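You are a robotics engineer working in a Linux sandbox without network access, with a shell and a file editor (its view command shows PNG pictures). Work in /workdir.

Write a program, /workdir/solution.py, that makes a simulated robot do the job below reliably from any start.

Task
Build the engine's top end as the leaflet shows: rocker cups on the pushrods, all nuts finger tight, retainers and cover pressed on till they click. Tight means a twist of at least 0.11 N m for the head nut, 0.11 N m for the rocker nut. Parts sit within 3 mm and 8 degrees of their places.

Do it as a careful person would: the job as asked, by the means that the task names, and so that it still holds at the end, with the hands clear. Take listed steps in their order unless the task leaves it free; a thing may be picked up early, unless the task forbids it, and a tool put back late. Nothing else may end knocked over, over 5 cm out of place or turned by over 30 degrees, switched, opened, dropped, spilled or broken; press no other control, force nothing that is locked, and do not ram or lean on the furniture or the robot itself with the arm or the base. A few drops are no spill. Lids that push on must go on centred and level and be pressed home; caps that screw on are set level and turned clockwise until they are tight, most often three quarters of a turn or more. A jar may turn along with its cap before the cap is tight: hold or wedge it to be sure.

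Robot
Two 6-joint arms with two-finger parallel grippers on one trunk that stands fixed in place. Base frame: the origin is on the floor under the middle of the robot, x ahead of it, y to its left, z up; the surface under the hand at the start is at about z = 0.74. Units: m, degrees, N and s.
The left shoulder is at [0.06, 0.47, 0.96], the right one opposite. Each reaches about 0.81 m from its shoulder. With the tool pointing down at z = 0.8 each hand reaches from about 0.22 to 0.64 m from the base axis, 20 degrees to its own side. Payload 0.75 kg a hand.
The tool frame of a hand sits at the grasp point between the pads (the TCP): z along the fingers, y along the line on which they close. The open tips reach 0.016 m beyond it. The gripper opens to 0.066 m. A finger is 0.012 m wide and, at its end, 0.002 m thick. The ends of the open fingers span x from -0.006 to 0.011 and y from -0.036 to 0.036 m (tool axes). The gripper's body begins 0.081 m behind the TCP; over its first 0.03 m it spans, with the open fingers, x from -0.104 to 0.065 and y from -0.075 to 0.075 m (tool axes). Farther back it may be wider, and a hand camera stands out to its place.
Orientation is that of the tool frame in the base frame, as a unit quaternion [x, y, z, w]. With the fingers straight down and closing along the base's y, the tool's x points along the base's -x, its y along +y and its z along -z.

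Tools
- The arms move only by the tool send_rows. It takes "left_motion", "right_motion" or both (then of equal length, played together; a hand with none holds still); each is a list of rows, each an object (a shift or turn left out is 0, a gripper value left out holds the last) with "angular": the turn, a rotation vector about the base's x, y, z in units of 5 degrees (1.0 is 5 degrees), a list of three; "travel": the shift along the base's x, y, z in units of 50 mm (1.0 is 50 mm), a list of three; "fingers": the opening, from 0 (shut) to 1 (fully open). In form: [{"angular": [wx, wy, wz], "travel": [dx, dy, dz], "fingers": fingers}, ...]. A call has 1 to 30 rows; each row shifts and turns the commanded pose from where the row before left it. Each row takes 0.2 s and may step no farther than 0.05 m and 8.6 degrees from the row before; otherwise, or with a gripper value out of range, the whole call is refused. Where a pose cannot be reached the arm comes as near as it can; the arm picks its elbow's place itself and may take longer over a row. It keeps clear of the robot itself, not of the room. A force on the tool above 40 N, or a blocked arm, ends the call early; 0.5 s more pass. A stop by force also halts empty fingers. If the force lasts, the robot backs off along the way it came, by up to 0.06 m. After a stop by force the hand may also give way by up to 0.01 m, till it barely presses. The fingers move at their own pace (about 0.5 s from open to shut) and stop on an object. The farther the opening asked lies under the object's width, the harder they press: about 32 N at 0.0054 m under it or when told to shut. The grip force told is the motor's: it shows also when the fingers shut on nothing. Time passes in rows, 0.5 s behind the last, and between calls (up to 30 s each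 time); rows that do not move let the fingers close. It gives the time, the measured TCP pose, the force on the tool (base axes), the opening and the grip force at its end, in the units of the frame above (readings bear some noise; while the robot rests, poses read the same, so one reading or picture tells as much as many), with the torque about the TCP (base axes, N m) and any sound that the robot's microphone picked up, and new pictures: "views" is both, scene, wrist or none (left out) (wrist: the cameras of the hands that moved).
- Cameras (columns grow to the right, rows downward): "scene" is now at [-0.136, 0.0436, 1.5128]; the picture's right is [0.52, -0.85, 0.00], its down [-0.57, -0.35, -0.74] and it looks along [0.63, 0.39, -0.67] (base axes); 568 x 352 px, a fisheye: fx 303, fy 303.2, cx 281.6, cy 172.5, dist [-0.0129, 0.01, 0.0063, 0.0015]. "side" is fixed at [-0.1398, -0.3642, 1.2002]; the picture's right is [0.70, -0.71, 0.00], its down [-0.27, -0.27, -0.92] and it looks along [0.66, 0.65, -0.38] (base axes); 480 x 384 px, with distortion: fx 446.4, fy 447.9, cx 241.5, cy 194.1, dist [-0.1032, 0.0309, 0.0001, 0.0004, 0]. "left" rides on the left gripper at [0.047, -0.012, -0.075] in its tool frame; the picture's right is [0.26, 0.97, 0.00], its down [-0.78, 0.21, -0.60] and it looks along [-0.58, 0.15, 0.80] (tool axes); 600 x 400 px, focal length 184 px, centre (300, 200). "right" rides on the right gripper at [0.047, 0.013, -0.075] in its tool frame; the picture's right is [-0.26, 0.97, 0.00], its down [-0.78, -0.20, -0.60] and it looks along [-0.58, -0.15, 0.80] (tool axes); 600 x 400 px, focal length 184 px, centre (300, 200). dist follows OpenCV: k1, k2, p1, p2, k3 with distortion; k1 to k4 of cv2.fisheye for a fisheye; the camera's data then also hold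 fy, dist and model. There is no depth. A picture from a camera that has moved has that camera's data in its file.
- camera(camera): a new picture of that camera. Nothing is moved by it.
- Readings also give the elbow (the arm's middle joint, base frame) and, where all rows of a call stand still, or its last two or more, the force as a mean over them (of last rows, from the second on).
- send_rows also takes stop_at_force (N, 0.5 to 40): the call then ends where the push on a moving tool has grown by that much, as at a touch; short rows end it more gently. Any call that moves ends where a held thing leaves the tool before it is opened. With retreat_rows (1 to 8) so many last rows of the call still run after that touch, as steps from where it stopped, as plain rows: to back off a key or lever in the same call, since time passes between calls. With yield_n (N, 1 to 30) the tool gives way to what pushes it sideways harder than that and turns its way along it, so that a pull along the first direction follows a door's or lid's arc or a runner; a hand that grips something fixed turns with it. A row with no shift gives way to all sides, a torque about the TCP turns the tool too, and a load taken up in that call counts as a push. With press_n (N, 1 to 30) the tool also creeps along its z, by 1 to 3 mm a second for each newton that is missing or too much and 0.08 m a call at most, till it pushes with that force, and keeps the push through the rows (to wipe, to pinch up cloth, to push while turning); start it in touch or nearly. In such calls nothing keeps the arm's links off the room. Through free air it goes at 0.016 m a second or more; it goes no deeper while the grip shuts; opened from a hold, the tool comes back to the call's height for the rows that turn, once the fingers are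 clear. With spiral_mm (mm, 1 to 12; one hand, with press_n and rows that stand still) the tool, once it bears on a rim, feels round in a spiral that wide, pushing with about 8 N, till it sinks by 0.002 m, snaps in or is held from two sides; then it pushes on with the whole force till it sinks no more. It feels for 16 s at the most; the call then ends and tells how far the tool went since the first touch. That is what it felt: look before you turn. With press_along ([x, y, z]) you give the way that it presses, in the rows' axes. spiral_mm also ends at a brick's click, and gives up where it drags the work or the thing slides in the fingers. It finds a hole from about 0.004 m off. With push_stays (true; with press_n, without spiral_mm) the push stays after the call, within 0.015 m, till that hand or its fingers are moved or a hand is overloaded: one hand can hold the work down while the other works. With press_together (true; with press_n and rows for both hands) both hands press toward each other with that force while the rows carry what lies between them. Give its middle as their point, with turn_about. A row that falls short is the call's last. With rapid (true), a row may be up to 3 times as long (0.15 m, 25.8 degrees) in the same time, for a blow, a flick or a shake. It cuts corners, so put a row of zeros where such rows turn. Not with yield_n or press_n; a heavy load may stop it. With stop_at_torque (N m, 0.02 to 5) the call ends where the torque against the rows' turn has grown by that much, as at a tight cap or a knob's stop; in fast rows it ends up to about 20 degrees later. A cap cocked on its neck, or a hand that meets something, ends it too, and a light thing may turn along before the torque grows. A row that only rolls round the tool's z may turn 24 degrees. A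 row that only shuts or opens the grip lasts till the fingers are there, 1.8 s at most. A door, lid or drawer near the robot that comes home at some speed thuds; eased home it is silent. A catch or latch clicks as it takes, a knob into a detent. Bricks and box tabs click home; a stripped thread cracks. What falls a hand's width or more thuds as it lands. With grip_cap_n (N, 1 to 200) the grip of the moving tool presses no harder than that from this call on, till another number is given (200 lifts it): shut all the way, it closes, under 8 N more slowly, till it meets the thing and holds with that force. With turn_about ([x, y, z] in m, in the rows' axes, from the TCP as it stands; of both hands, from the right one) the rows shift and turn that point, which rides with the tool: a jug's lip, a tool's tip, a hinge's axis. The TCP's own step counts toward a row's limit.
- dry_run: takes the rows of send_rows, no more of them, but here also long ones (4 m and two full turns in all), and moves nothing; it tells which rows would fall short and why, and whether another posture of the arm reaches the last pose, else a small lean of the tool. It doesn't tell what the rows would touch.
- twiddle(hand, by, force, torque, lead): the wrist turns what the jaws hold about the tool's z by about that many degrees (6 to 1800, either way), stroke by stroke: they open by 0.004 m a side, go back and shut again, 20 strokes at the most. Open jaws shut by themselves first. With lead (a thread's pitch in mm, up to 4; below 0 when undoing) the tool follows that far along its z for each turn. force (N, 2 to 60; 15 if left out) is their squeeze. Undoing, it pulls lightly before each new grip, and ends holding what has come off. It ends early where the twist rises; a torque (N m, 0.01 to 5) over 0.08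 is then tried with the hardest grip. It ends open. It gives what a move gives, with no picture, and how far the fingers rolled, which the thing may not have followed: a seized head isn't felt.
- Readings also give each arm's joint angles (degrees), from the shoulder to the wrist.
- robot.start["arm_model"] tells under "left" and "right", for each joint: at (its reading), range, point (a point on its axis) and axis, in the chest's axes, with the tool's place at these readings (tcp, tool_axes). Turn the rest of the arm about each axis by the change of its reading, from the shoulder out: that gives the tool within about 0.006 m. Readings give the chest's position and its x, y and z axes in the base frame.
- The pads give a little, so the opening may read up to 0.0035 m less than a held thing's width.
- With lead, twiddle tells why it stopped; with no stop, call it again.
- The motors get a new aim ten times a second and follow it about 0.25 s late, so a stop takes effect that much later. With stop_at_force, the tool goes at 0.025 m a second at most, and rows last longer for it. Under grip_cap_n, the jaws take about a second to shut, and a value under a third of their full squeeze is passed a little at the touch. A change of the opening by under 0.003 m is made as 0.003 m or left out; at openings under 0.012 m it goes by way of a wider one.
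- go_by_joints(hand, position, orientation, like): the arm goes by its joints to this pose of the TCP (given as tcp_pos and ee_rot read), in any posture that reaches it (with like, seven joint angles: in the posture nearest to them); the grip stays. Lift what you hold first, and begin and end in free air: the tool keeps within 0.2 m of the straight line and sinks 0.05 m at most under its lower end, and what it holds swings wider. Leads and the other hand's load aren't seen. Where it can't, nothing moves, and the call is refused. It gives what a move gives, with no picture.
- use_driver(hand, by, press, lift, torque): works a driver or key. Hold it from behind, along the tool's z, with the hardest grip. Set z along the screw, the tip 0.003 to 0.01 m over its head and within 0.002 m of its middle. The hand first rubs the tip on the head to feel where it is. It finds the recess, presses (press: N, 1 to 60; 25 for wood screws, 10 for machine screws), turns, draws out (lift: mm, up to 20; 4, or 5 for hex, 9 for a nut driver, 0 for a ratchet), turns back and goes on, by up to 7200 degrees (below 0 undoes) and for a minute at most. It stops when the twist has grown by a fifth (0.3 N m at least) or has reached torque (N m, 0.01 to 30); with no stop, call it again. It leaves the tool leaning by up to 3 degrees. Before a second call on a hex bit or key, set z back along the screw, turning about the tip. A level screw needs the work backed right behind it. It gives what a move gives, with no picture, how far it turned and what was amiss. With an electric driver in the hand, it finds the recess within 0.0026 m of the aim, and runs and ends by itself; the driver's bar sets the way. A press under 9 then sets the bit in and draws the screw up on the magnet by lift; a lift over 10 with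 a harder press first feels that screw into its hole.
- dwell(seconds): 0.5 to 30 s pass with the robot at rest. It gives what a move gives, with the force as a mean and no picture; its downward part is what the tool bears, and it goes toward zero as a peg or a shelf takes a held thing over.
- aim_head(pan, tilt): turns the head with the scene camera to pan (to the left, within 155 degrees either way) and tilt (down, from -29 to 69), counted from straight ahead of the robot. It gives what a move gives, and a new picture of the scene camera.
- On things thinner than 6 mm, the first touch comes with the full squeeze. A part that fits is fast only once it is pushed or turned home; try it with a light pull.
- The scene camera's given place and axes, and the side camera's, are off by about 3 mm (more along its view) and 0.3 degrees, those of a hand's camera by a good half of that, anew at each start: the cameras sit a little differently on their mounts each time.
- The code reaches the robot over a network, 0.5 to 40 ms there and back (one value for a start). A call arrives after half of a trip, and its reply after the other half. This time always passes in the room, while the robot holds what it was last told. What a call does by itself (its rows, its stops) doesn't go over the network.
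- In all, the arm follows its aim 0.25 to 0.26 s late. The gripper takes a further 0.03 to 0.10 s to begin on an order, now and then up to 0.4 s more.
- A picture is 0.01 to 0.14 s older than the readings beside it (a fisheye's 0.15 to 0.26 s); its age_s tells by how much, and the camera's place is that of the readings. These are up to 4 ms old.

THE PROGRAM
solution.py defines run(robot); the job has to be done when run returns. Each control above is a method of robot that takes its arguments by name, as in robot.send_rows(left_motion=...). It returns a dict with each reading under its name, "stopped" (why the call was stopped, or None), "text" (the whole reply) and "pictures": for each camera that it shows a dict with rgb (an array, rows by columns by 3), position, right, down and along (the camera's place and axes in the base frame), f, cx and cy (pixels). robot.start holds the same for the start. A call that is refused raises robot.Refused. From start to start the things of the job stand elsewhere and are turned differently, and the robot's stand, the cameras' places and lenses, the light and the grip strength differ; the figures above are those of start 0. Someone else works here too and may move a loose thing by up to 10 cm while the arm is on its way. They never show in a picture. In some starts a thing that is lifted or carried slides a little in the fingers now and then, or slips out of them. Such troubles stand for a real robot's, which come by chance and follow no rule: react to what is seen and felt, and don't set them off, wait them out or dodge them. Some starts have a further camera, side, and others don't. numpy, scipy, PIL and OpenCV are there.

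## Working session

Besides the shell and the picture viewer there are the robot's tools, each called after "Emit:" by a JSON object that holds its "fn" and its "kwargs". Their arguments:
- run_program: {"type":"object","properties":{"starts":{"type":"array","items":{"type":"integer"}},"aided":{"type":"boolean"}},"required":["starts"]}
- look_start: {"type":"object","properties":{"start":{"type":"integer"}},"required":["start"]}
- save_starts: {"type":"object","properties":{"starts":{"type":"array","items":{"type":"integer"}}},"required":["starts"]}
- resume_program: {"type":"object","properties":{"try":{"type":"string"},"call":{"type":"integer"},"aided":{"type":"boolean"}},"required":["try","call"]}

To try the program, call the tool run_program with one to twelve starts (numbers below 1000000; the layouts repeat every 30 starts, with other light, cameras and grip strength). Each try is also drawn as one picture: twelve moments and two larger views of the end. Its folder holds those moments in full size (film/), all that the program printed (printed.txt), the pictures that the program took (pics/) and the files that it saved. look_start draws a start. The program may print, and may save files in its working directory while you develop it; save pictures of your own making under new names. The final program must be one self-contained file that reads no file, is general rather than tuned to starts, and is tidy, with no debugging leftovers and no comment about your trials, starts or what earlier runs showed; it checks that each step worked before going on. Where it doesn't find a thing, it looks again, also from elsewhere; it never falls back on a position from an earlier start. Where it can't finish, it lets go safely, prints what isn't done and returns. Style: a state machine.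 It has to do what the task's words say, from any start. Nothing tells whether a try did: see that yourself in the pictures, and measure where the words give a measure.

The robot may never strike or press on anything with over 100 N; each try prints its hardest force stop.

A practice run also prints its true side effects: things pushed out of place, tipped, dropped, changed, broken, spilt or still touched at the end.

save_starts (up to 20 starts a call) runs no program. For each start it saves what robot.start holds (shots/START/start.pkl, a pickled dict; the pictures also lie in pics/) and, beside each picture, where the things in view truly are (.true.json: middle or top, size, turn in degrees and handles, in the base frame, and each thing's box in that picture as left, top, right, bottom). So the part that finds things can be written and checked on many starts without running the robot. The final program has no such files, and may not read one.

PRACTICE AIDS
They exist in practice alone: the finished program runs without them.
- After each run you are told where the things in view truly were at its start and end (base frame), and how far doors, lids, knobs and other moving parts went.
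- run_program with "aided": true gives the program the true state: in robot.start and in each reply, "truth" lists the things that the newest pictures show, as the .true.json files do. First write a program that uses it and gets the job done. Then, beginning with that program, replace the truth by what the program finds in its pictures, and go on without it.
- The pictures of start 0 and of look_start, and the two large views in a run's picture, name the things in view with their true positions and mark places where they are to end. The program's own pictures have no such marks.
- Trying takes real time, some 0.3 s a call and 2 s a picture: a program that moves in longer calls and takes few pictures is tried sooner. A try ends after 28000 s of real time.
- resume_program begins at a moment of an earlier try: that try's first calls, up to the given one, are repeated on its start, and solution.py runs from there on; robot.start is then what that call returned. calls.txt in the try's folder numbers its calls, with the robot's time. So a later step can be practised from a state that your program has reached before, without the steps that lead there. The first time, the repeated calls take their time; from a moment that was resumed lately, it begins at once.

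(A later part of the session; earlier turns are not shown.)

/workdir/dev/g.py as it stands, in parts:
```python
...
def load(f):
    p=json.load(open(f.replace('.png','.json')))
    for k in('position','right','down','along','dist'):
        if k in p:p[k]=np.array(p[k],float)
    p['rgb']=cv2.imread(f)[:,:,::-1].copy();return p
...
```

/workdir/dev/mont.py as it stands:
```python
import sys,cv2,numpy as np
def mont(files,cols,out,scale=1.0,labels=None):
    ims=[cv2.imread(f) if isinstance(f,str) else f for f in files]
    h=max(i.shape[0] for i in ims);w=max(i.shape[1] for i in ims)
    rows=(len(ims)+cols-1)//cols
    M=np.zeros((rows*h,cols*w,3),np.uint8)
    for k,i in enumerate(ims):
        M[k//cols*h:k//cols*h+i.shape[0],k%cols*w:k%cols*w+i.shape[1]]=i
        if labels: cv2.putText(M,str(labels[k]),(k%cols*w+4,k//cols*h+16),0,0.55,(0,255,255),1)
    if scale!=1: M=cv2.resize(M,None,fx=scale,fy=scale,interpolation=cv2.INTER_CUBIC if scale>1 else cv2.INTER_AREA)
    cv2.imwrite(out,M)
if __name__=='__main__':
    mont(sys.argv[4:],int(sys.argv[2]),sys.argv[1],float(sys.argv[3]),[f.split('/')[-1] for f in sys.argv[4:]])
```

```bash
cd /workdir; cat dev/kin.py dev/ex.py dev/v.py dev/par.py dev/g.py
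```

```text
import numpy as np
from scipy.spatial.transform import Rotation as Rot
IDX=[0,1,3,4,5,6]
def rodr(v):
    a=np.linalg.norm(v)
    if a<1e-12: return np.eye(3)
    k=v/a;K=np.array([[0,-k[2],k[1]],[k[2],0,-k[0]],[-k[1],k[0],0]])
    return np.eye(3)+np.sin(a)*K+(1-np.cos(a))*K@K
class Kin:
    def __init__(s,m,chest=(0,0,0.96)):
        s.q0=np.radians(np.array(m['at'])[IDX]);s.P=np.array(m['point'])[IDX]+chest
        s.A=np.array(m['axis'])[IDX];s.A/=np.linalg.norm(s.A,axis=1)[:,None]
        s.p=np.array(m['tcp'])+chest;s.R=Rot.from_matrix(np.array(m['tool_axes']).T).as_matrix()
    def fk(s,q,jac=False):
        R=np.eye(3);t=np.zeros(3);P=[];A=[]
        for j in range(6):
            P.append(R@s.P[j]+t);A.append(R@s.A[j])
            Rj=rodr(s.A[j]*(q[j]-s.q0[j]));t=t+R@(s.P[j]-Rj@s.P[j]);R=R@Rj
        p=R@s.p+t;R=R@s.R
        if not jac:return p,R
        P=np.array(P);A=np.array(A)
        return p,R,np.vstack([np.cross(A,p-P).T,A.T]),P,A
    def ik(s,p,R,q):
        q=np.array(q,float)
        for i in range(30):
            p1,R1,J,_,_=s.fk(q,True)
            e=np.r_[p-p1,Rot.from_matrix(R@R1.T).as_rotvec()]
            d=np.linalg.solve(J,e);q+=d*min(1,0.3/(abs(d).max()+1e-12))
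            if abs(d).max()<1e-7:break
        return q
import numpy as np, pickle, time
from scipy.spatial.transform import Rotation as Rot
np.set_printoptions(precision=4,suppress=True,linewidth=170)
DOWN=Rot.from_quat([0,1,0,0])
def pose(yaw=0,pitch=0,roll=0):
    return Rot.from_euler('z',yaw,degrees=True)*Rot.from_euler('y',-pitch,degrees=True)*Rot.from_euler('x',roll,degrees=True)*DOWN
class X:
    def __init__(s,robot):
        s.r=robot;st=robot.start;s.last=st;s.log=[]
        s.cmd={h:[np.array(st[h+'_tcp_pos']),Rot.from_quat(st[h+'_ee_rot'])] for h in('left','right')}
    def note(s,tag,r,h='left'):
        s.last=r
        e=(np.array(r[h+'_tcp_pos'])-s.cmd[h][0])*1000
        er=(Rot.from_quat(r[h+'_ee_rot'])*s.cmd[h][1].inv()).as_rotvec(degrees=True)
        print(len(s.log),tag,'t',r['t'],'pos',r[h+'_tcp_pos'],'err',e.round(1),er.round(1),'F',r[h+'_ft_force'],'T',r[h+'_ft_torque'],'gap',r[h+'_finger_gap'],r[h+'_grasp_force'],r['stopped'] or '')
        s.log.append(dict(tag=tag,cmd=s.cmd[h][0].copy(),cmdq=s.cmd[h][1].as_quat(),**r))
    def go(s,p,R=None,views='wrist',f=None,h='left',step=0.025,tag='',pad=0,**kw):
        p=np.array(p,float)
        if R is None:R=s.cmd[h][1]
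        dp=p-s.cmd[h][0]; dr=(R*s.cmd[h][1].inv()).as_rotvec()*180/np.pi
        n=int(max(np.linalg.norm(dp)/step,np.linalg.norm(dr)/7))+1
        rows=[{'travel':list(dp/n/0.05),'angular':list(dr/n/5)} for _ in range(n)]+[{} for _ in range(pad)]
        if f is not None: rows[0]['fingers']=f
        while len(rows)>30:
            s.r.send_rows(**{h+'_motion':rows[:30]},views='none');rows=rows[30:]
        r=s.r.send_rows(**{h+'_motion':rows},views=views,**kw)
        s.cmd[h]=[p,R];s.note(tag,r,h)
        return r
    def by(s,d,h='left',**kw):
        return s.go(s.cmd[h][0]+np.array(d),h=h,**kw)
    def save(s):
        pickle.dump(s.log,open('log.pkl','wb'))
from kin import *
class XJ(X):
    def __init__(s,robot):
        X.__init__(s,robot);s.K=Kin(robot.start['arm_model']['left'],np.array(robot.start['chest position']))
    def qr(s,r=None):
        r=r or s.last
        return np.radians(np.array(r['left_joint angles'])[IDX])
    def sync(s,p,R):
        r=s.r.go_by_joints(hand='left',position=list(p),orientation=list(R.as_quat()))
        s.cmd['left']=[np.array(p,float),R];s.note('sync',r);print(r['text'][-400:])
        s.qc=s.K.ik(np.array(p),R.as_matrix(),s.qr())
    def jgo(s,dq,n=1,tag='',views='none',pad=0):
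        rows=[]
        s.qc=s.K.ik(s.cmd['left'][0],s.cmd['left'][1].as_matrix(),s.qr())
        for i in range(n):
            s.qc=s.qc+np.radians(dq)/n;p,R=s.K.fk(s.qc);R=Rot.from_matrix(R)
            rows.append({'travel':list((p-s.cmd['left'][0])/0.05),'angular':list((R*s.cmd['left'][1].inv()).as_rotvec(degrees=True)/5)})
            s.cmd['left']=[p,R]
        r=s.r.send_rows(left_motion=rows+[{}]*pad,views=views);s.note(tag,r);return r
from g import *
import time
for _f in ('a_math','b_shape','d_vision'): exec(open(f'/workdir/src/{_f}.py').read())
HAND_CAM=frame((47.2,-12.4,-75.6),Rotation.from_matrix([[0.2563,-0.7756,-0.5768],[0.9666,0.2055,0.1531],[-0.0002,-0.5968,0.8024]]).as_matrix())
FING=np.array([(10,0,15),(0,0,15),(10,2,15),(0,2,15),(18,11,-35),(-18,11,-35),(-27,6,-57),(13,0,-25),(-20,0,-40),(-27,24,-57),(19,24,-45)],float)
BUMP=np.array([(x,y,z) for y in(6,25) for x,z in((22,-44),(28,-46),(31,-52),(30,-58),(25,-63),(25,-70),(-25,-70),(-25,-50))],float)
def maskf(pic,gap,cam=HAND_CAM,grow=5):
    m=np.zeros_like(pic.free)
    for s in(-1,1):
        for B in(FING,BUMP):
            P=carry(inverse(cam),(B+[0,gap/2,0])*[1,s,1])
            cv2.fillConvexPoly(m,cv2.convexHull(np.round(np.clip(pic.project(P),-3000,3000)).astype(np.int32)),1)
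    pic.free&=1-cv2.dilate(m,np.ones((2*grow+1,)*2,np.uint8))
def draw(pic,items,s=3,box=None,gamma=1,flip=True,pad=12):
    im=pic.rgb[:,:,::-1].copy();im[pic.free==0]=im[pic.free==0]*.7+[60,0,0]
    im=(255*(im/255.)**gamma).astype(np.uint8)
    out=[]
    for it in items:
        pts,dr,l=pic.outline(it[0],it[1],it[2] if len(it)>2 else ())
        out.append(pic.project(carry(it[1],pts)))
    if box is None:
        a=np.vstack(out);box=(*np.maximum(a.min(0)-pad,0).astype(int),*np.minimum(a.max(0)+pad,im.shape[1::-1]).astype(int))
    if s>20: s=s/max(box[2]-box[0],box[3]-box[1])
    c=cv2.resize(im[box[1]:box[3],box[0]:box[2]],None,fx=s,fy=s,interpolation=cv2.INTER_CUBIC)
    for k,uv in enumerate(out):
        for u in uv: cv2.circle(c,tuple((((u-box[:2]+.5)*s-.5)*8).astype(int)),8,[(0,0,255),(0,255,0),(255,255,0),(255,0,255)][k%4],-1,cv2.LINE_AA,3)
    return cv2.rotate(c,cv2.ROTATE_180) if flip else c
from v import *
PM=[(a,b) for a in(-1,1) for b in(-1,1)]
def block(p):
    s=Shape();H=p['H']
    s.solid(-62,62,-52,52,-H,0).rectangle(-p['dx'],p['dx'],-p['dy'],p['dy'],0,4)
    s.solid(-p['fx'],p['fx'],-p['fy'],p['fy'],-H+12,p['fz']).rectangle(-p['fx'],p['fx'],-p['fy'],p['fy'],p['fz'],4)
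    s.solid(-p['bx'],p['bx'],-p['by'],p['by'],-H-6,-H).rectangle(-p['bx'],p['bx'],-p['by'],p['by'],-H,5)
    s.ring(0,p['cy'],0,p['cr'],40)
    for a,b in PM: s.rod(54*a,43*b,p['sr'],0,p['sh']); s.ring(p['hx']*a,p['hy']*b,-H+p['hz'],p['hr'])
    for a in(-1,1): s.ring(54*a,p['ddy'],0,p['dr']).ring(p['px']*a,p['py'],0,p['pr'])
    return s
BLOCK=dict(H=68,dx=62,dy=52,fx=68,fy=57.5,fz=-6,bx=86,by=74,cy=-15,cr=27.5,sr=4,sh=40,hx=78,hy=65,hz=2,hr=4.5,ddy=-10,dr=5.3,px=21,py=26,pr=3.75)
def head(p):
    s=Shape()
    s.solid(-p['fx'],p['fx'],-p['fy'],p['fy'],-30,p['fz']).rectangle(-p['fx'],p['fx'],-p['fy'],p['fy'],p['fz'],4)
    s.solid(-p['qx'],p['qx'],-p['qy'],p['qy'],0,p['qz']).rectangle(-p['qx'],p['qx'],-p['qy'],p['qy'],p['qz'])
    s.box(-p['ex'],p['ex'],-p['ey'],p['ey'],p['qz'],p['ez'],foot=False)
    for a,b in PM: s.ring(54*a,43*b,0,p['sr'])
    for a in(-1,1):
        s.ring(54*a,-10,0,p['dr']).ring(21*a,p['py'],p['qz'],p['pr'])
        s.rod(p['rx']*a,0,p['cr'],p['ez'],p['cz']).rod(p['rx']*a,0,p['rr'],p['cz'],p['rz'])
        s.rod(p['rx']*a,p['vy'],p['gr'],p['qz'],p['gz'],foot=True).rod(p['rx']*a,p['vy'],p['vr'],p['gz'],p['vz'])
    return s
HEAD=dict(fx=68.2,fy=57.3,fz=-.4,qx=34,qy=40,qz=5.5,ex=27,ey=7.5,ez=27,sr=4.6,dr=5.3,py=26,pr=3.6,rx=21,cr=6,cz=41,rr=2.7,rz=57.5,vy=-24,gr=6,gz=12,vr=2.6,vz=37.5)
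def gasket(p):
    s=Shape().rectangle(-62,62,-52,52,0).ring(0,p['cy'],0,p['cr'],40)
    for a,b in PM: s.ring(p['sx']*a,p['sy']*b,0,p['sr'])
    for a in(-1,1): s.ring(p['sx']*a,p['dy'],0,p['dr']).ring(p['px']*a,p['py'],0,p['pr'])
    return s
GASKET=dict(cy=-15,cr=27.5,sx=54,sy=43,sr=4.8,dy=-10,dr=5.5,px=21,py=26,pr=5.3)
def cover(p):
    s=Shape().box(-p['x'],p['x'],-p['y'],p['y'],0,p['z']).rod(0,0,p['r'],p['z'],p['k'],foot=True)
    return s
COVER=dict(x=38,y=44,z=78,r=14,k=92)
def hexa(r,a0=0): return [(r*math.cos(a0+i*math.pi/3),r*math.sin(a0+i*math.pi/3)) for i in range(6)]
def hnut(p):
    s=Shape().path(hexa(p['nr']),22,2).path(hexa(p['nb']),22,2).ring(0,0,p['nfz'],p['nf'],20);s.cylinders.append((0,0,p['nr']*.87,0,22))
    for x,y in hexa(p['nr']): s.line((x,y,2),(x,y,22))
    return s
def rnut(p):
    s=Shape().path(hexa(p['mr']),14,2).path(hexa(p['mr']),0,2).path(hexa(p['mb']),14,2);s.cylinders.append((0,0,p['mr']*.87,0,14))
    for x,y in hexa(p['mr']): s.line((x,y,0),(x,y,14))
    return s
def ret(p): return Shape().rod(0,0,p['tr'],0,p['tz'],foot=True).ring(0,0,p['tz'],p['tb'])
def spring(p): return Shape().rod(0,0,p['gr'],0,p['gz'],foot=True).ring(0,0,p['gz'],p['gb'],20)
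def rocker(p):
    s=Shape().ring(0,0,p['kz'],p['kb']).ring(0,0,p['kz'],p['kr'],20).ring(0,p['ky'],p['kz'],p['kc'],16).ring(0,p['ky'],p['kt'],p['kd'])
    for a in(-1,1):
        s.line((a*p['w1'],-6,p['kz']),(a*p['w2'],p['ke'],p['ez'])).line((a*p['w3'],6,p['kz']),(a*p['w4'],22,p['kz']))
    s.line((-p['w2'],p['ke'],p['ez']),(p['w2'],p['ke'],p['ez']),2)
    s.solid(-3,3,-30,30,0,11)
    return s
def tray(p):
    s=Shape().rectangle(p['x0'],p['x1'],p['y0'],p['y1'],0,6).solid(p['x0'],p['x1'],p['y0'],p['y1'],-10,0)
    s.box(p['a0'],p['a1'],p['b0'],p['b1'],0,p['c'],4).box(p['d0'],p['d1'],p['e0'],p['e1'],0,p['f'],4,foot=False)
    for x in(-87,-29,29,87): s.add(hnut(p),flat(x,0))
    for x in(-87,-37): s.add(ret(p),flat(x,60)).add(spring(p),flat(x,120)).rod(x,180,p['dr'],p['f'],p['dz'])
    for x in(33,88): s.rod(x,180,p['pr'],p['c'],p['pz'])
    for y in(60,120): s.add(rnut(p),flat(110,y))
    for x in(23,68): s.add(rocker(p),flat(x,p['ry']))
    return s
TRAY=dict(x0=-122,x1=128,y0=-28,y1=210,a0=8,a1=114,b0=165,b1=195,c=36,d0=-112,d1=-12,e0=164,e1=196,f=6,nr=7.2,nb=4.8,nf=8.4,nfz=1,mr=8,mb=3.7,tr=10,tz=8,tb=3.3,gr=9.7,gz=21.5,gb=7.5,dr=5,dz=20,pr=3,pz=109,ry=91,
  kz=12,kb=3.5,kr=8,ky=26,kc=7,kt=15,kd=4,w1=6,w2=3.3,ke=-31,ez=12,w3=6,w4=6)
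def ba(fn,p,views,free=None,its=4,prior=1.5):
    p=dict(p);keys=free or list(p)
    for it in range(its):
        sh=fn(p);shs=[fn({**p,k:p[k]+1e-3}) for k in keys]
        H=np.eye(len(keys))/prior**2;g=np.zeros(len(keys))
        for V in views:
            pic=V['pic'];M=slack(5,3)
            f=pic.refine(sh,V['T'],M,np.zeros(6),reaches=(2.5,2,1.5));V['T']=T=f.pose;V['f']=f
            eye=inverse(T)[:3,3];P,D,Ln=sh.contour(eye);seen=carry(T,P)
            keep=(seen[:,2]>15)&(Ln>0)&pic.is_free(pic.project(seen))&~sh.hides(eye,P)
            uv,n,fl=pic.linearise(T,P[keep],D[keep],M);Jc=np.einsum('ni,nik->nk',n,fl)
            Jp=np.array([((pic.project(carry(T,s2.contour(eye)[0][keep]))-uv)*n).sum(1)*1e3 for s2 in shs]).T
            gap,cl=pic.nearest_edges(uv,n,3 if it<its/2 else 2)
            ln=np.minimum(norm(pic.project(carry(T,P[keep]+D[keep]*.1))-uv,axis=1)*10*Ln[keep],4)
            w=ln*cl/(1+(gap/(2 if it<its/2 else 1))**2)**2
            A=np.linalg.inv((Jc.T*w)@Jc+np.eye(6));B=(Jp.T*w)@Jc
            H+=(Jp.T*w)@Jp-B@A@B.T;g+=Jp.T@(w*gap)-B@A@(Jc.T@(w*gap))
        d=np.linalg.solve(H,g)
        for k,x in zip(keys,d):p[k]+=x
    sd=np.sqrt(np.diag(np.linalg.inv(H)))
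    print(', '.join('%s=%.2f'%(k,p[k])+('?' if s>.15 else '') for k,s in zip(keys,sd)))
    print('support',[round(V['f'].support,2) for V in views])
    return p
def gather(fn,p,W,files,minlen=500,mins=.45):
    sh=fn(p);out=[]
    for f in files:
        pic=Picture(load(f));maskf(pic,66)
        G=inverse(pic.pose)@W
        if pic.outline(sh,G)[2].clip(0,4).sum()<minlen or norm(G[:3,3])>330: continue
        tool=inverse(W)@pic.pose@inverse(HAND_CAM)
        t=time.time();F=pic.fit(sh,G,slack(5,2.5,tool),count=8)
        d=difference(W@inverse(F.pose)@inverse(HAND_CAM),pic.pose@inverse(HAND_CAM))
        print(f[-28:-9],'%.2f %d'%(F.support,F.length),d[:3].round(1),(d[3:]/DEG).round(1),'%.2fs'%(time.time()-t))
        if F.support>mins: out.append(dict(pic=pic,T=F.pose,f=F,file=f))
    return out
FILES=sorted(glob.glob('/workdir/runs/004_start0/pics/*left.png'))+sorted(glob.glob('/workdir/runs/005_start0/pics/*left.png'))[1:]+sorted(glob.glob('/workdir/runs/006_start0/pics/*left.png'))[1:-5]
import pickle,numpy as np,cv2,json,glob,os
from scipy.spatial.transform import Rotation as Rot
from mont import mont
np.set_printoptions(precision=4,suppress=True,linewidth=160)
def load(f):
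    p=json.load(open(f.replace('.png','.json')))
    for k in('position','right','down','along','dist'):
        if k in p:p[k]=np.array(p[k],float)
    p['rgb']=cv2.imread(f)[:,:,::-1].copy();return p
def ray(p,u,v):
    K=np.array([[p['f'],0,p['cx']],[0,p.get('fy',p['f']),p['cy']],[0,0,1]])
    pt=np.array([[[u,v]]],float)
    if p.get('model')=='fisheye': q=cv2.fisheye.undistortPoints(pt,K,p['dist'])[0,0]
    elif 'dist' in p: q=cv2.undistortPoints(pt,K,p['dist'])[0,0]
    else: q=[(u-p['cx'])/p['f'],(v-p['cy'])/p['f']]
    r=p['right']*q[0]+p['down']*q[1]+p['along'];return r/np.linalg.norm(r)
def onz(p,u,v,z):
    r=ray(p,u,v);return p['position']+r*(z-p['position'][2])/r[2]
def tri(*obs):
    A=np.zeros((3,3));B=np.zeros(3)
    for p,u,v in obs:
        r=ray(p,u,v);M=np.eye(3)-np.outer(r,r);A+=M;B+=M@p['position']
    return np.linalg.solve(A,B)
def crop(f,x0,y0,x1,y1,s,flip=False,gamma=1,grid=0):
    im=cv2.imread(f) if isinstance(f,str) else f
    if flip: im=cv2.rotate(im,cv2.ROTATE_180)
    c=cv2.resize(im[y0:y1,x0:x1],None,fx=s,fy=s,interpolation=cv2.INTER_CUBIC)
    if gamma!=1: c=(255*(c/255.)**gamma).astype(np.uint8)
    if grid:
        for x in range(-(-x0//grid)*grid,x1,grid):
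            X=int((x-x0+.5)*s);cv2.line(c,(X,0),(X,8),(0,255,255),1);cv2.putText(c,str(x),(X-10,20),0,.4,(0,255,255),1)
        for y in range(-(-y0//grid)*grid,y1,grid):
            Y=int((y-y0+.5)*s);cv2.line(c,(0,Y),(8,Y),(0,255,255),1);cv2.putText(c,str(y),(10,Y+4),0,.4,(0,255,255),1)
    return c
KH=np.array([[184.4,0,299.5],[0,184.4,199.5],[0,0,1]])
def px(o,s): return lambda u,v:(o[0]+u/s-.5,o[1]+v/s-.5)
def pnp(X,U):
    ok,r,t=cv2.solvePnP(np.array(X,float),np.array(U,float),KH,None,flags=cv2.SOLVEPNP_SQPNP)
    ok,r,t=cv2.solvePnP(np.array(X,float),np.array(U,float),KH,None,r,t,True)
    R=cv2.Rodrigues(r)[0];e=cv2.projectPoints(np.array(X,float),r,t,KH,None)[0][:,0]-U
    print('pnp rms',np.sqrt((e**2).mean()),'cam',-R.T@t[:,0])
    return dict(position=-R.T@t[:,0],right=R[0],down=R[1],along=R[2],f=184.4,cx=299.5,cy=199.5)
def onxy(p,u,v,x,y):
    r=ray(p,u,v);o=p['position'];t=(np.array([x,y])-o[:2])@r[:2]/(r[:2]@r[:2]);return o+t*r
def ony(p,u,v,y):
    r=ray(p,u,v);o=p['position'];return o+r*(y-o[1])/r[1]
```

View /workdir/start0/pics/000_scene.png

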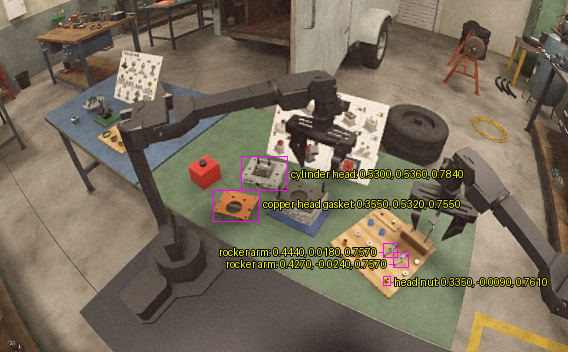

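```bash
cd /workdir; cat dev/mont.py; python3 -c "
import pickle
for f in ('tmp/p1.pkl','tmp/p2.pkl'):
    p=pickle.load(open(f,'rb'))
    for d in (p if isinstance(p,(list,tuple)) else p.values()): print({k:round(v,1) for k,v in d.items()})
s=pickle.load(open('shots/0/start.pkl','rb'))
print(s['arm_model']['left']); print(s['arm_model']['right'])
print(s['text'][:1500])
"; ls shots/0/pics; cat shots/0/pics/*scene*.true.json | head -c 3000
```

```text
import sys,cv2,numpy as np
def mont(files,cols,out,scale=1.0,labels=None):
    ims=[cv2.imread(f) if isinstance(f,str) else f for f in files]
    h=max(i.shape[0] for i in ims);w=max(i.shape[1] for i in ims)
    rows=(len(ims)+cols-1)//cols
    M=np.zeros((rows*h,cols*w,3),np.uint8)
    for k,i in enumerate(ims):
        M[k//cols*h:k//cols*h+i.shape[0],k%cols*w:k%cols*w+i.shape[1]]=i
        if labels: cv2.putText(M,str(labels[k]),(k%cols*w+4,k//cols*h+16),0,0.55,(0,255,255),1)
    if scale!=1: M=cv2.resize(M,None,fx=scale,fy=scale,interpolation=cv2.INTER_CUBIC if scale>1 else cv2.INTER_AREA)
    cv2.imwrite(out,M)
if __name__=='__main__':
    mont(sys.argv[4:],int(sys.argv[2]),sys.argv[1],float(sys.argv[3]),[f.split('/')[-1] for f in sys.argv[4:]])
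{'cy': np.float64(-15.0), 'cr': np.float64(27.5), 'sx': np.float64(53.8), 'sy': np.float64(42.8), 'sr': np.float64(4.6), 'dy': np.float64(-10.0), 'dr': np.float64(5.4), 'px': np.float64(20.9), 'py': np.float64(25.8), 'pr': np.float64(4.9)}
{'fx': np.float64(68.8), 'fy': np.float64(57.8), 'fz': np.float64(-0.6), 'qx': np.float64(34.0), 'qy': np.float64(40.0), 'qz': np.float64(5.9), 'ex': np.float64(27.5), 'ey': np.float64(7.4), 'ez': np.float64(25.1), 'sr': np.float64(4.5), 'dr': np.float64(5.3), 'py': np.float64(26.0), 'pr': np.float64(3.6), 'rx': np.float64(21.0), 'cr': np.float64(5.9), 'cz': np.float64(41.5), 'rr': np.float64(2.7), 'rz': np.float64(57.4), 'vy': np.float64(-24.1), 'gr': np.float64(6.1), 'gz': np.float64(12.6), 'vr': np.float64(2.6), 'vz': np.float64(37.7)}
{'H': np.float64(74.9), 'dx': np.float64(62.0), 'dy': np.float64(52.2), 'fx': np.float64(68.9), 'fy': np.float64(57.8), 'fz': np.float64(-9.5), 'bx': np.float64(88.8), 'by': np.float64(74.2), 'cy': np.float64(-15.0), 'cr': np.float64(28.1), 'sr': np.float64(3.6), 'sh': np.float64(40.7), 'hx': np.float64(79.3), 'hy': np.float64(64.3), 'hz': np.float64(5.0), 'hr': np.float64(4.7), 'ddy': np.float64(-10.0), 'dr': np.float64(5.2), 'px': np.float64(21.0), 'py': np.float64(26.1), 'pr': np.float64(3.7)}
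{'x': 38, 'y': np.float64(44.1), 'z': np.float64(74.1), 'r': np.float64(14.0), 'k': np.float64(88.8)}
{'x0': np.float64(-120.6), 'x1': np.float64(126.5), 'y0': np.float64(-29.4), 'y1': np.float64(205.0), 'a0': np.float64(8.0), 'a1': np.float64(113.0), 'b0': np.float64(159.6), 'b1': np.float64(200.0), 'c': np.float64(34.7), 'd0': np.float64(-111.8), 'd1': np.float64(-12.0), 'e0': np.float64(159.4), 'e1': np.float64(193.7), 'f': np.float64(7.0), 'nr': np.float64(7.3), 'nb': np.float64(4.8), 'nf': np.float64(8.7), 'nfz': np.float64(0.8), 'mr': np.float64(7.9), 'mb': np.float64(3.6), 'tr': np.float64(9.9), 'tz': np.float64(7.6), 'tb': np.float64(3.6), 'gr': np.float64(9.3), 'gz': np.float64(19.9), 'gb': np.float64(7.7), 'dr': np.float64(4.7), 'dz': np.float64(19.3), 'pr': np.float64(2.8), 'pz': np.float64(108.5), 'ry': np.float64(90.7), 'kz': np.float64(12.0), 'kb': np.float64(3.1), 'kr': np.float64(7.4), 'ky': np.float64(25.1), 'kc': np.float64(7.4), 'kt': np.float64(15.1), 'kd': np.float64(3.9), 'w1': np.float64(6.4), 'w2': np.float64(3.5), 'ke': np.float64(-30.9), 'ez': np.float64(11.7), 'w3': np.float64(6.4), 'w4': np.float64(6.1)}
{'at': [38.83, 0.03, 0.0, 88.66, -0.02, 91.85, 38.73], 'range': [[-175.0, 175.0], [-104.0, 70.0], [0.0, 0.0], [2.0, 178.0], [-175.0, 175.0], [-105.0, 126.0], [-175.0, 175.0]], 'point': [[0.06, 0.47, -0.048], [0.06, 0.47, 0.0], [0.06, 0.47, 0.0], [0.1065, 0.4326, 0.3], [0.2623, 0.3072, 0.3045], [0.3402, 0.2445, 0.3068], [0.3394, 0.2452, 0.2021]], 'axis': [[0.0, 0.0, -1.0], [0.627, 0.779, 0.0], [0.0, 0.0, 0.0], [0.627, 0.779, 0.0], [-0.7788, 0.6268, -0.0229], [0.627, 0.779, 0.0003], [0.0071, -0.0061, 1.0]], 'slides': [False, False, False, False, False, False, False], 'tcp': [0.3388, 0.2457, 0.1071], 'tool_axes': [[-1.0, 0.001, 0.0063], [0.001, 1.0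, 0.0061], [-0.0063, 0.0061, -1.0]]}
{'at': [55.67, 34.73, 0.0, 49.1, -0.05, 97.02, 55.46], 'range': [[-175.0, 175.0], [-104.0, 70.0], [0.0, 0.0], [2.0, 178.0], [-175.0, 175.0], [-105.0, 126.0], [-175.0, 175.0]], 'point': [[0.06, -0.47, -0.0481], [0.06, -0.47, 0.0], [0.06, -0.47, 0.0], [0.184, -0.2885, 0.2126], [0.2961, -0.1243, 0.2342], [0.3522, -0.0422, 0.2449], [0.3514, -0.0435, 0.1402]], 'axis': [[0.0, 0.0, 1.0], [-0.8258, 0.564, 0.0], [0.0, 0.0, 0.0], [-0.8258, 0.564, 0.0], [0.5607, 0.821, 0.1075], [-0.8257, 0.564, -0.0008], [-0.0077, -0.0127, -0.9999]], 'slides': [False, False, False, False, False, False, False], 'tcp': [0.3507, -0.0447, 0.0452], 'tool_axes': [[-1.0, -0.0027, 0.0069], [-0.0028, 0.9999, -0.0127], [-0.0069, -0.0127, -0.9999]]}
t: 0.0
left_tcp_pos: [0.339, 0.2458, 1.0671]
left_ee_rot: [0.001, 1.0, 0.003, -0.003]
left_ft_force: [0.0, 0.0, -0.6]
left_ft_torque: [0.0, 0.01, 0.0]
left_finger_gap: 0.0659
left_grasp_force: 0.0
left_joint angles: [38.8, 0.0, 0.0, 88.7, 0.0, 91.9, 38.7]
left_elbow: [0.1069, 0.433, 1.2602]
right_tcp_pos: [0.3506, -0.0447, 1.0053]
right_ee_rot: [-0.001, 1.0, -0.006, -0.003]
right_ft_force: [0.4, -0.2, -0.5]
right_ft_torque: [-0.01, -0.03, 0.01]
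right_finger_gap: 0.0659
right_grasp_force: 0.1
right_joint angles: [55.7, 34.7, 0.0, 49.1, 0.0, 97.0, 55.5]
right_elbow: [0.1841, -0.2879, 1.1729]
chest position: [0.0, -0.0001, 0.96]
chest axes: [[1.0, -0.0002, 0.0], [0.0002, 1.0, 0.0], [0.0, 0.0, 1.0]]
head pan, tilt: [31.6, 42.4]
000_left.json
000_left.png
000_left.true.json
000_right.json
000_right.png
000_right.true.json
000_scene.json
000_scene.png
000_scene.true.json
000_side.json
000_side.png
000_side.true.json
{"time_s": 0.0, "things": [{"name": "locating dowel", "centre": [0.566, 0.089, 0.76], "size": [0.01, 0.01, 0.02], "yaw": -111.0, "tilt": 0, "foot_top_z": [0.75, 0.77]}, {"name": "locating dowel", "centre": [0.548, 0.042, 0.76], "size": [0.01, 0.01, 0.02], "yaw": -111.0, "tilt": 0, "foot_top_z": [0.75, 0.77]}, {"name": "copper head gasket", "centre": [0.355, 0.532, 0.755], "size": [0.124, 0.104, 0.002], "yaw": -76.0, "tilt": 0, "foot_top_z": [0.754, 0.756], "box": [213, 190, 259, 221]}, {"name": "cylinder head", "centre": [0.53, 0.536, 0.784], "size": [0.138, 0.124, 0.089], "yaw": -76.0, "tilt": 0, "foot_top_z": [0.74, 0.829], "box": [241, 156, 287, 190]}, {"name": "valve spring", "centre": [0.51, 0.11, 0.761], "size": [0.02, 0.019, 0.022], "yaw": -111.0, "tilt": 0, "foot_top_z": [0.75, 0.772]}, {"name": "engine pushrod", "centre": [0.522, -0.023, 0.805], "size": [0.006, 0.006, 0.109], "yaw": -111.0, "tilt": 0, "foot_top_z": [0.75, 0.859]}, {"name": "rocker arm", "centre": [0.444, 0.018, 0.757], "size": [0.016, 0.064, 0.015], "yaw": -111.0, "tilt": 0, "foot_top_z": [0.75, 0.765], "box": [383, 243, 397, 257]}, {"name": "valve spring", "centre": [0.492, 0.064, 0.761], "size": [0.02, 0.019, 0.022], "yaw": -111.0, "tilt": 0, "foot_top_z": [0.75, 0.772]}, {"name": "engine pushrod", "centre": [0.503, -0.075, 0.805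], "size": [0.006, 0.006, 0.109], "yaw": -111.0, "tilt": 0, "foot_top_z": [0.75, 0.859]}, {"name": "rocker arm", "centre": [0.427, -0.024, 0.757], "size": [0.016, 0.064, 0.015], "yaw": -111.0, "tilt": 0, "foot_top_z": [0.75, 0.765], "box": [393, 252, 408, 267]}, {"name": "head nut", "centre": [0.398, 0.153, 0.761], "size": [0.017, 0.017, 0.022], "yaw": -111.0, "tilt": 0, "foot_top_z": [0.75, 0.772]}, {"name": "head nut", "centre": [0.377, 0.099, 0.761], "size": [0.017, 0.017, 0.022], "yaw": -111.0, "tilt": 0, "foot_top_z": [0.75, 0.772]}, {"name": "head nut", "centre": [0.356, 0.045, 0.761], "size": [0.017, 0.017, 0.022], "yaw": -111.0, "tilt": 0, "foot_top_z": [0.75, 0.772]}, {"name": "head nut", "centre": [0.335, -0.009, 0.761], "size": [0.017, 0.017, 0.022], "yaw": -111.0, "tilt": 0, "foot_top_z": [0.75, 0.772], "box": [383, 276, 390, 285]}, {"name": "spring retainer", "centre": [0.454, 0.132, 0.754], "size": [0.02, 0.019, 0.008], "yaw": -111.0, "tilt": 0, "foot_top_z": [0.75, 0.758]}, {"name": "rocker nut", "centre": [0.439, -0.074, 0.757], "size": [0.016, 0.014, 0.014], "yaw": -111.0, "tilt": 0, "foot_top_z": [0.75, 0.764]}]}
```

```bash
cd /workdir; ls runs/004_start0/pics runs/005_start0/pics runs/006_start0/pics | head -120 | tr '\n' ' '; python3 dev/mont.py tmp/m.png 4 0.7 $(ls runs/005_start0/pics/*left.png | head -16)
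```

```text
runs/004_start0/pics: 000_left.json 000_left.png 000_right.json 000_right.png 000_scene.json 000_scene.png 000_side.json 000_side.png 001_left.json 001_left.png 002_left.json 002_left.png 003_left.json 003_left.png 005_left.json 005_left.png 006_left.json 006_left.png 007_left.json 007_left.png 008_left.json 008_left.png 010_left.json 010_left.png 011_left.json 011_left.png 012_left.json 012_left.png 013_left.json 013_left.png 015_left.json 015_left.png 016_left.json 016_left.png 019_left.json 019_left.png 020_left.json 020_left.png 020_scene.json 020_scene.png  runs/005_start0/pics: 000_left.json 000_left.png 000_right.json 000_right.png 000_scene.json 000_scene.png 000_side.json 000_side.png 004_left.json 004_left.png 005_left.json 005_left.png 007_left.json 007_left.png 008_left.json 008_left.png 009_left.json 009_left.png 011_left.json 011_left.png 012_left.json 012_left.png 013_left.json 013_left.png 015_left.json 015_left.png 016_left.json 016_left.png 020_left.json 020_left.png 021_left.json 021_left.png 023_left.json 023_left.png 024_left.json 024_left.png 026_left.json 026_left.png 027_left.json 027_left.png 029_left.json 029_left.png 030_left.json 030_left.png 032_left.json 032_left.png 033_left.json 033_left.png 034_left.json 034_left.png 036_left.json 036_left.png 037_left.json 037_left.png 039_left.json 039_left.png 041_left.json 041_left.png 043_left.json 043_left.png 044_left.json 044_left.png 045_left.json 045_left.png 047_left.json 047_left.png 048_left.json 048_left.png 050_left.json 050_left.png 052_left.json 052_left.png 054_left.json 054_left.png 055_left.json 055_left.png 056_left.json 
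```

View /workdir/tmp/m.png

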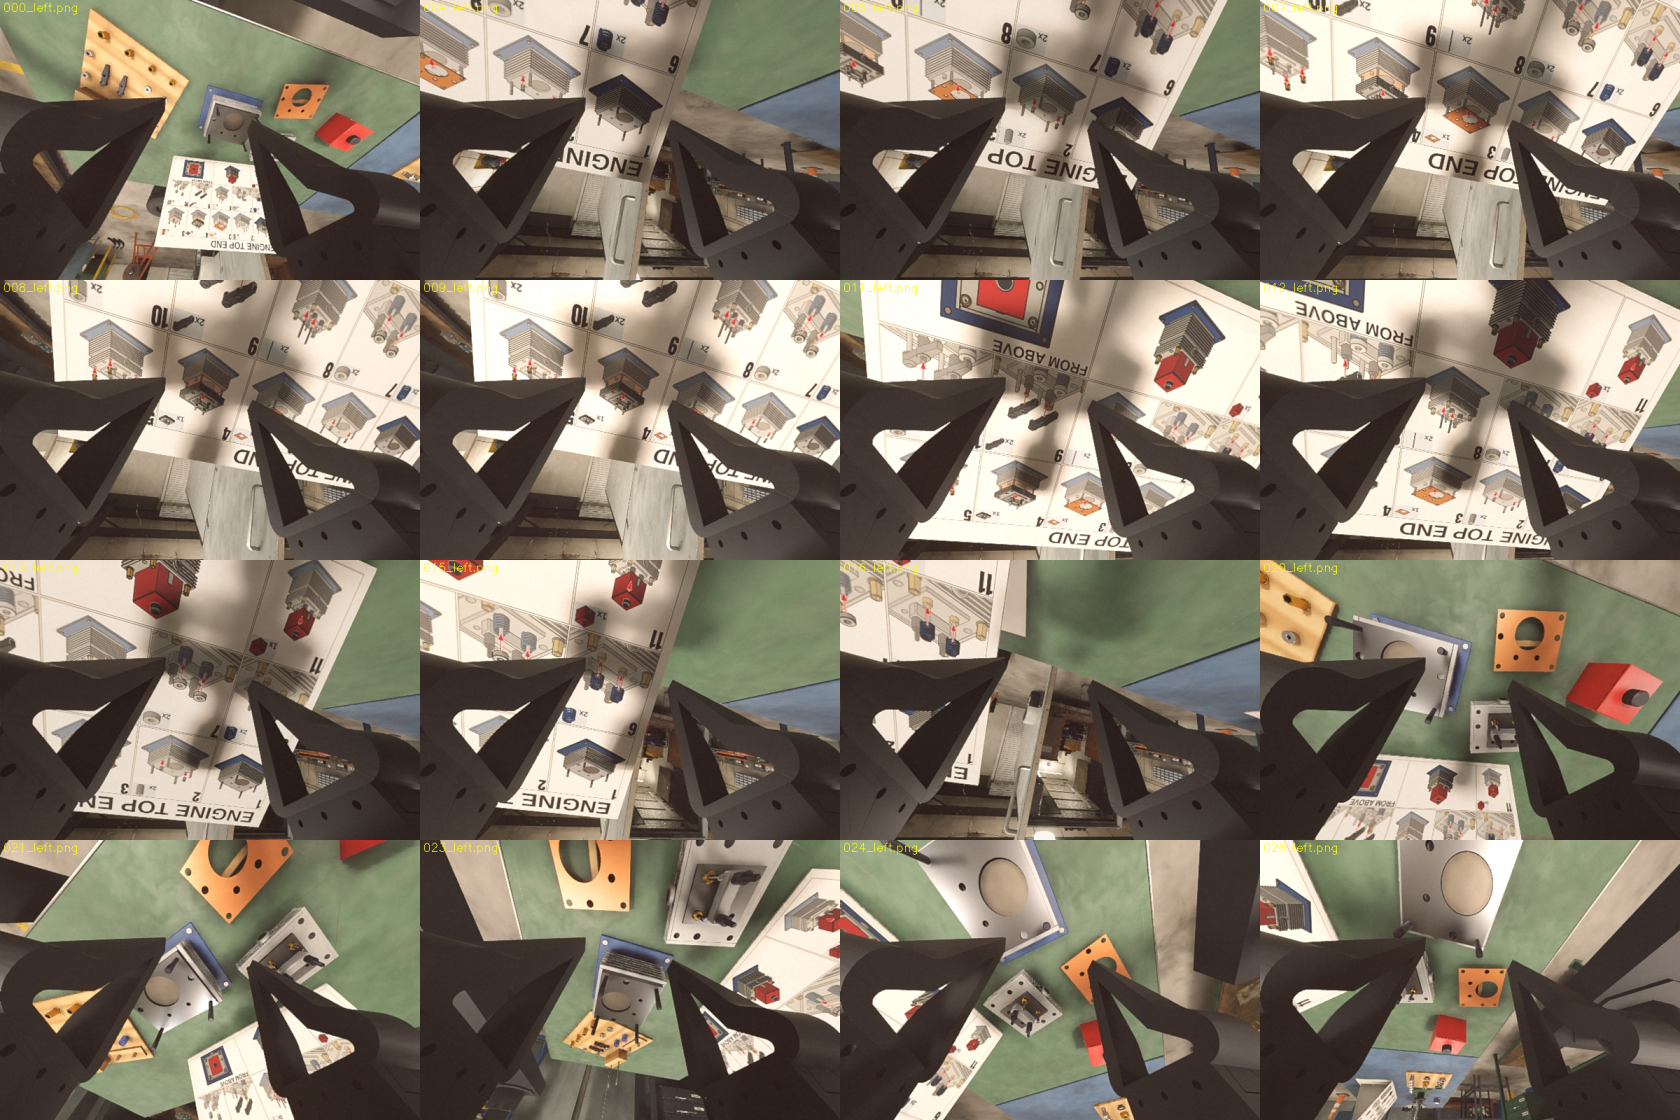

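```bash
cd /workdir; python3 dev/mont.py tmp/m.png 3 0.95 $(ls runs/005_start0/pics/*left.png | tail -n +17 | awk 'NR%2==1' | head -12)
```

```text
(no output)
```

View /workdir/tmp/m.png

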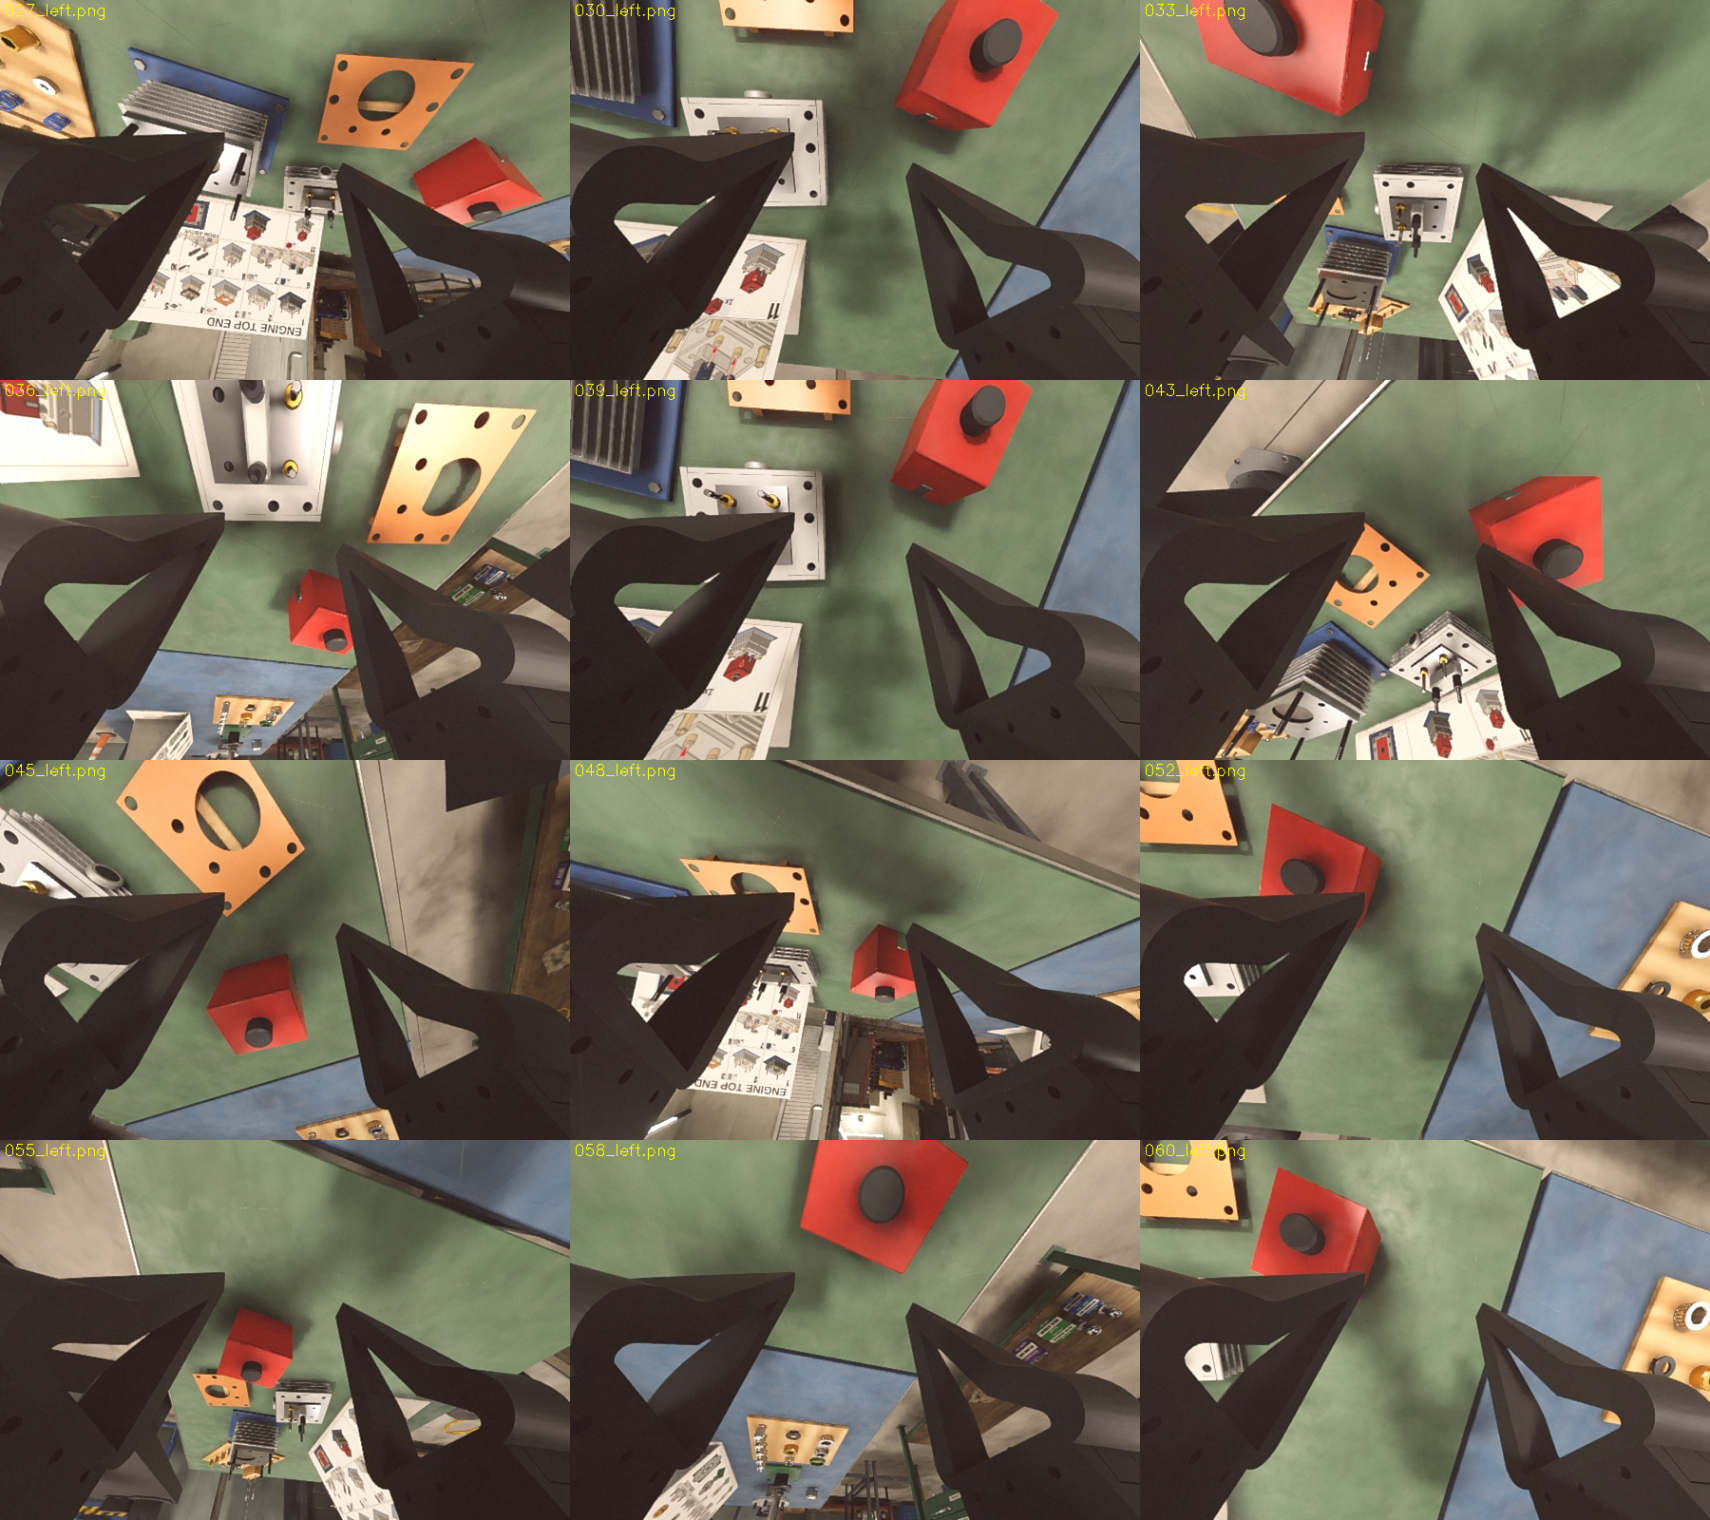

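```bash
cd /workdir; python3 dev/mont.py tmp/m.png 3 0.9 $(ls runs/004_start0/pics/*left.png | tail -n +2 | head -9)
```

```text
(no output)
```

View /workdir/tmp/m.png

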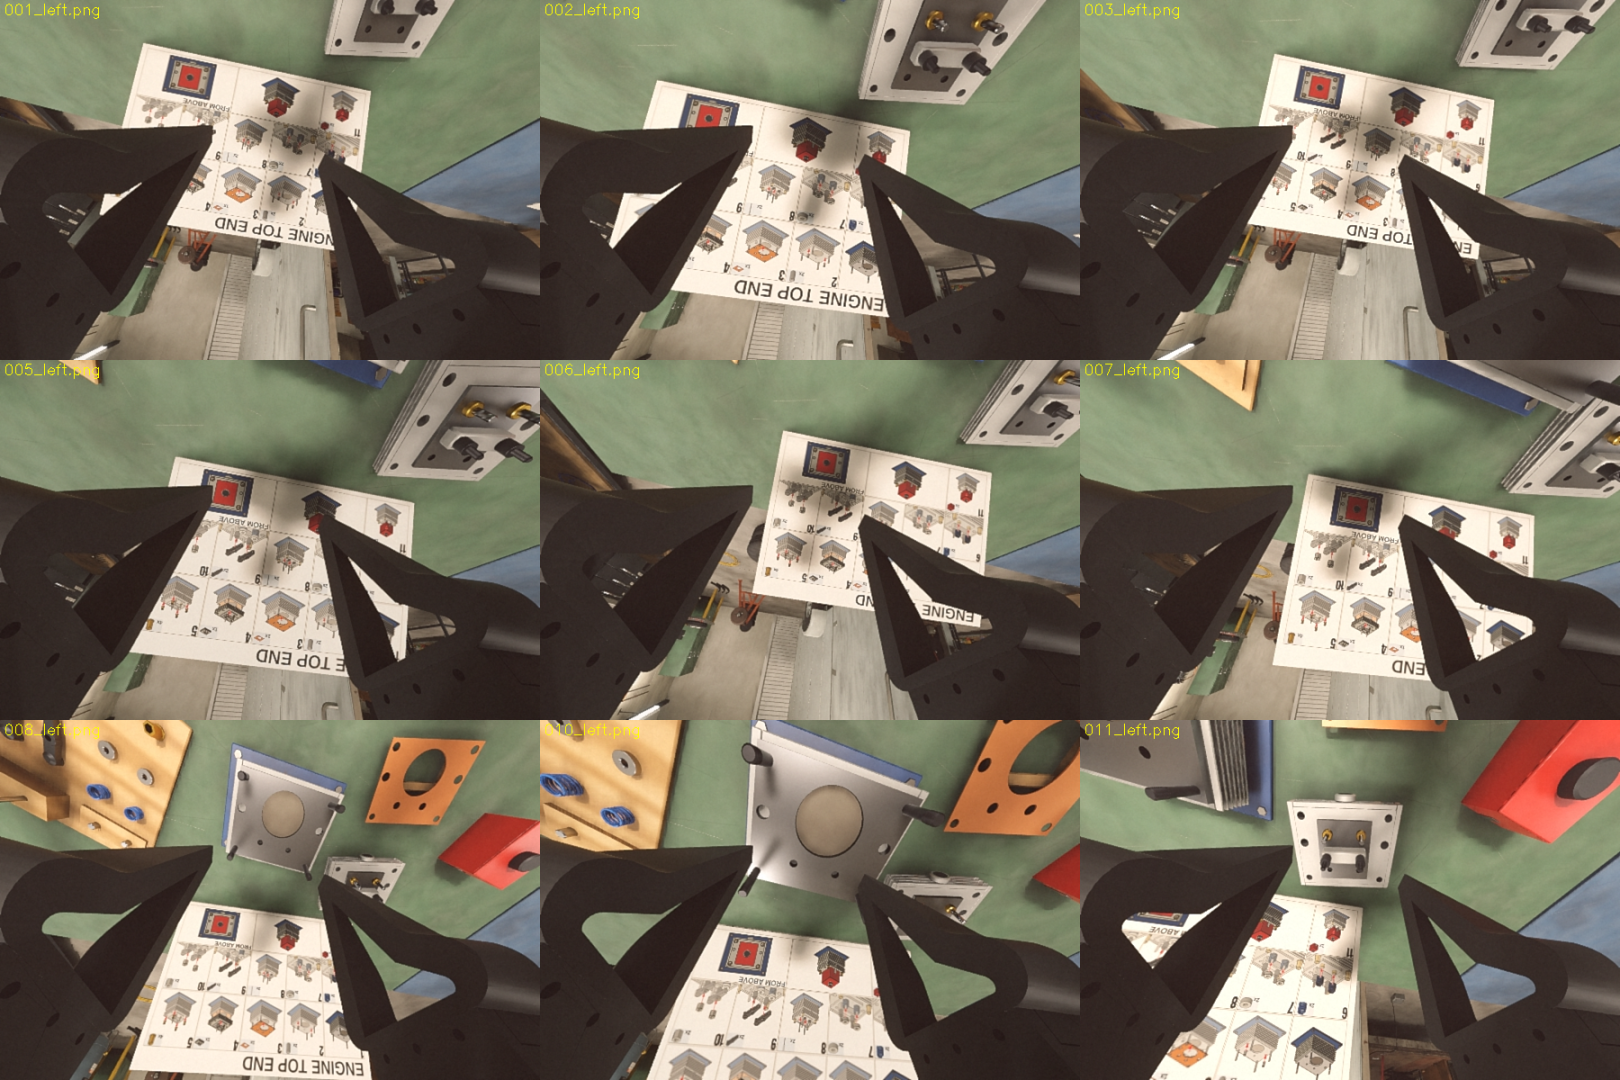

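```bash
cd /workdir; ls runs/006_start0/pics/*left.png | wc -l; python3 dev/mont.py tmp/m.png 3 0.9 $(ls runs/006_start0/pics/*left.png | tail -n +2 | awk 'NR%3==1' | head -6) $(ls runs/006_start0/pics/*left.png | tail -n 3)
```

```text
38
```

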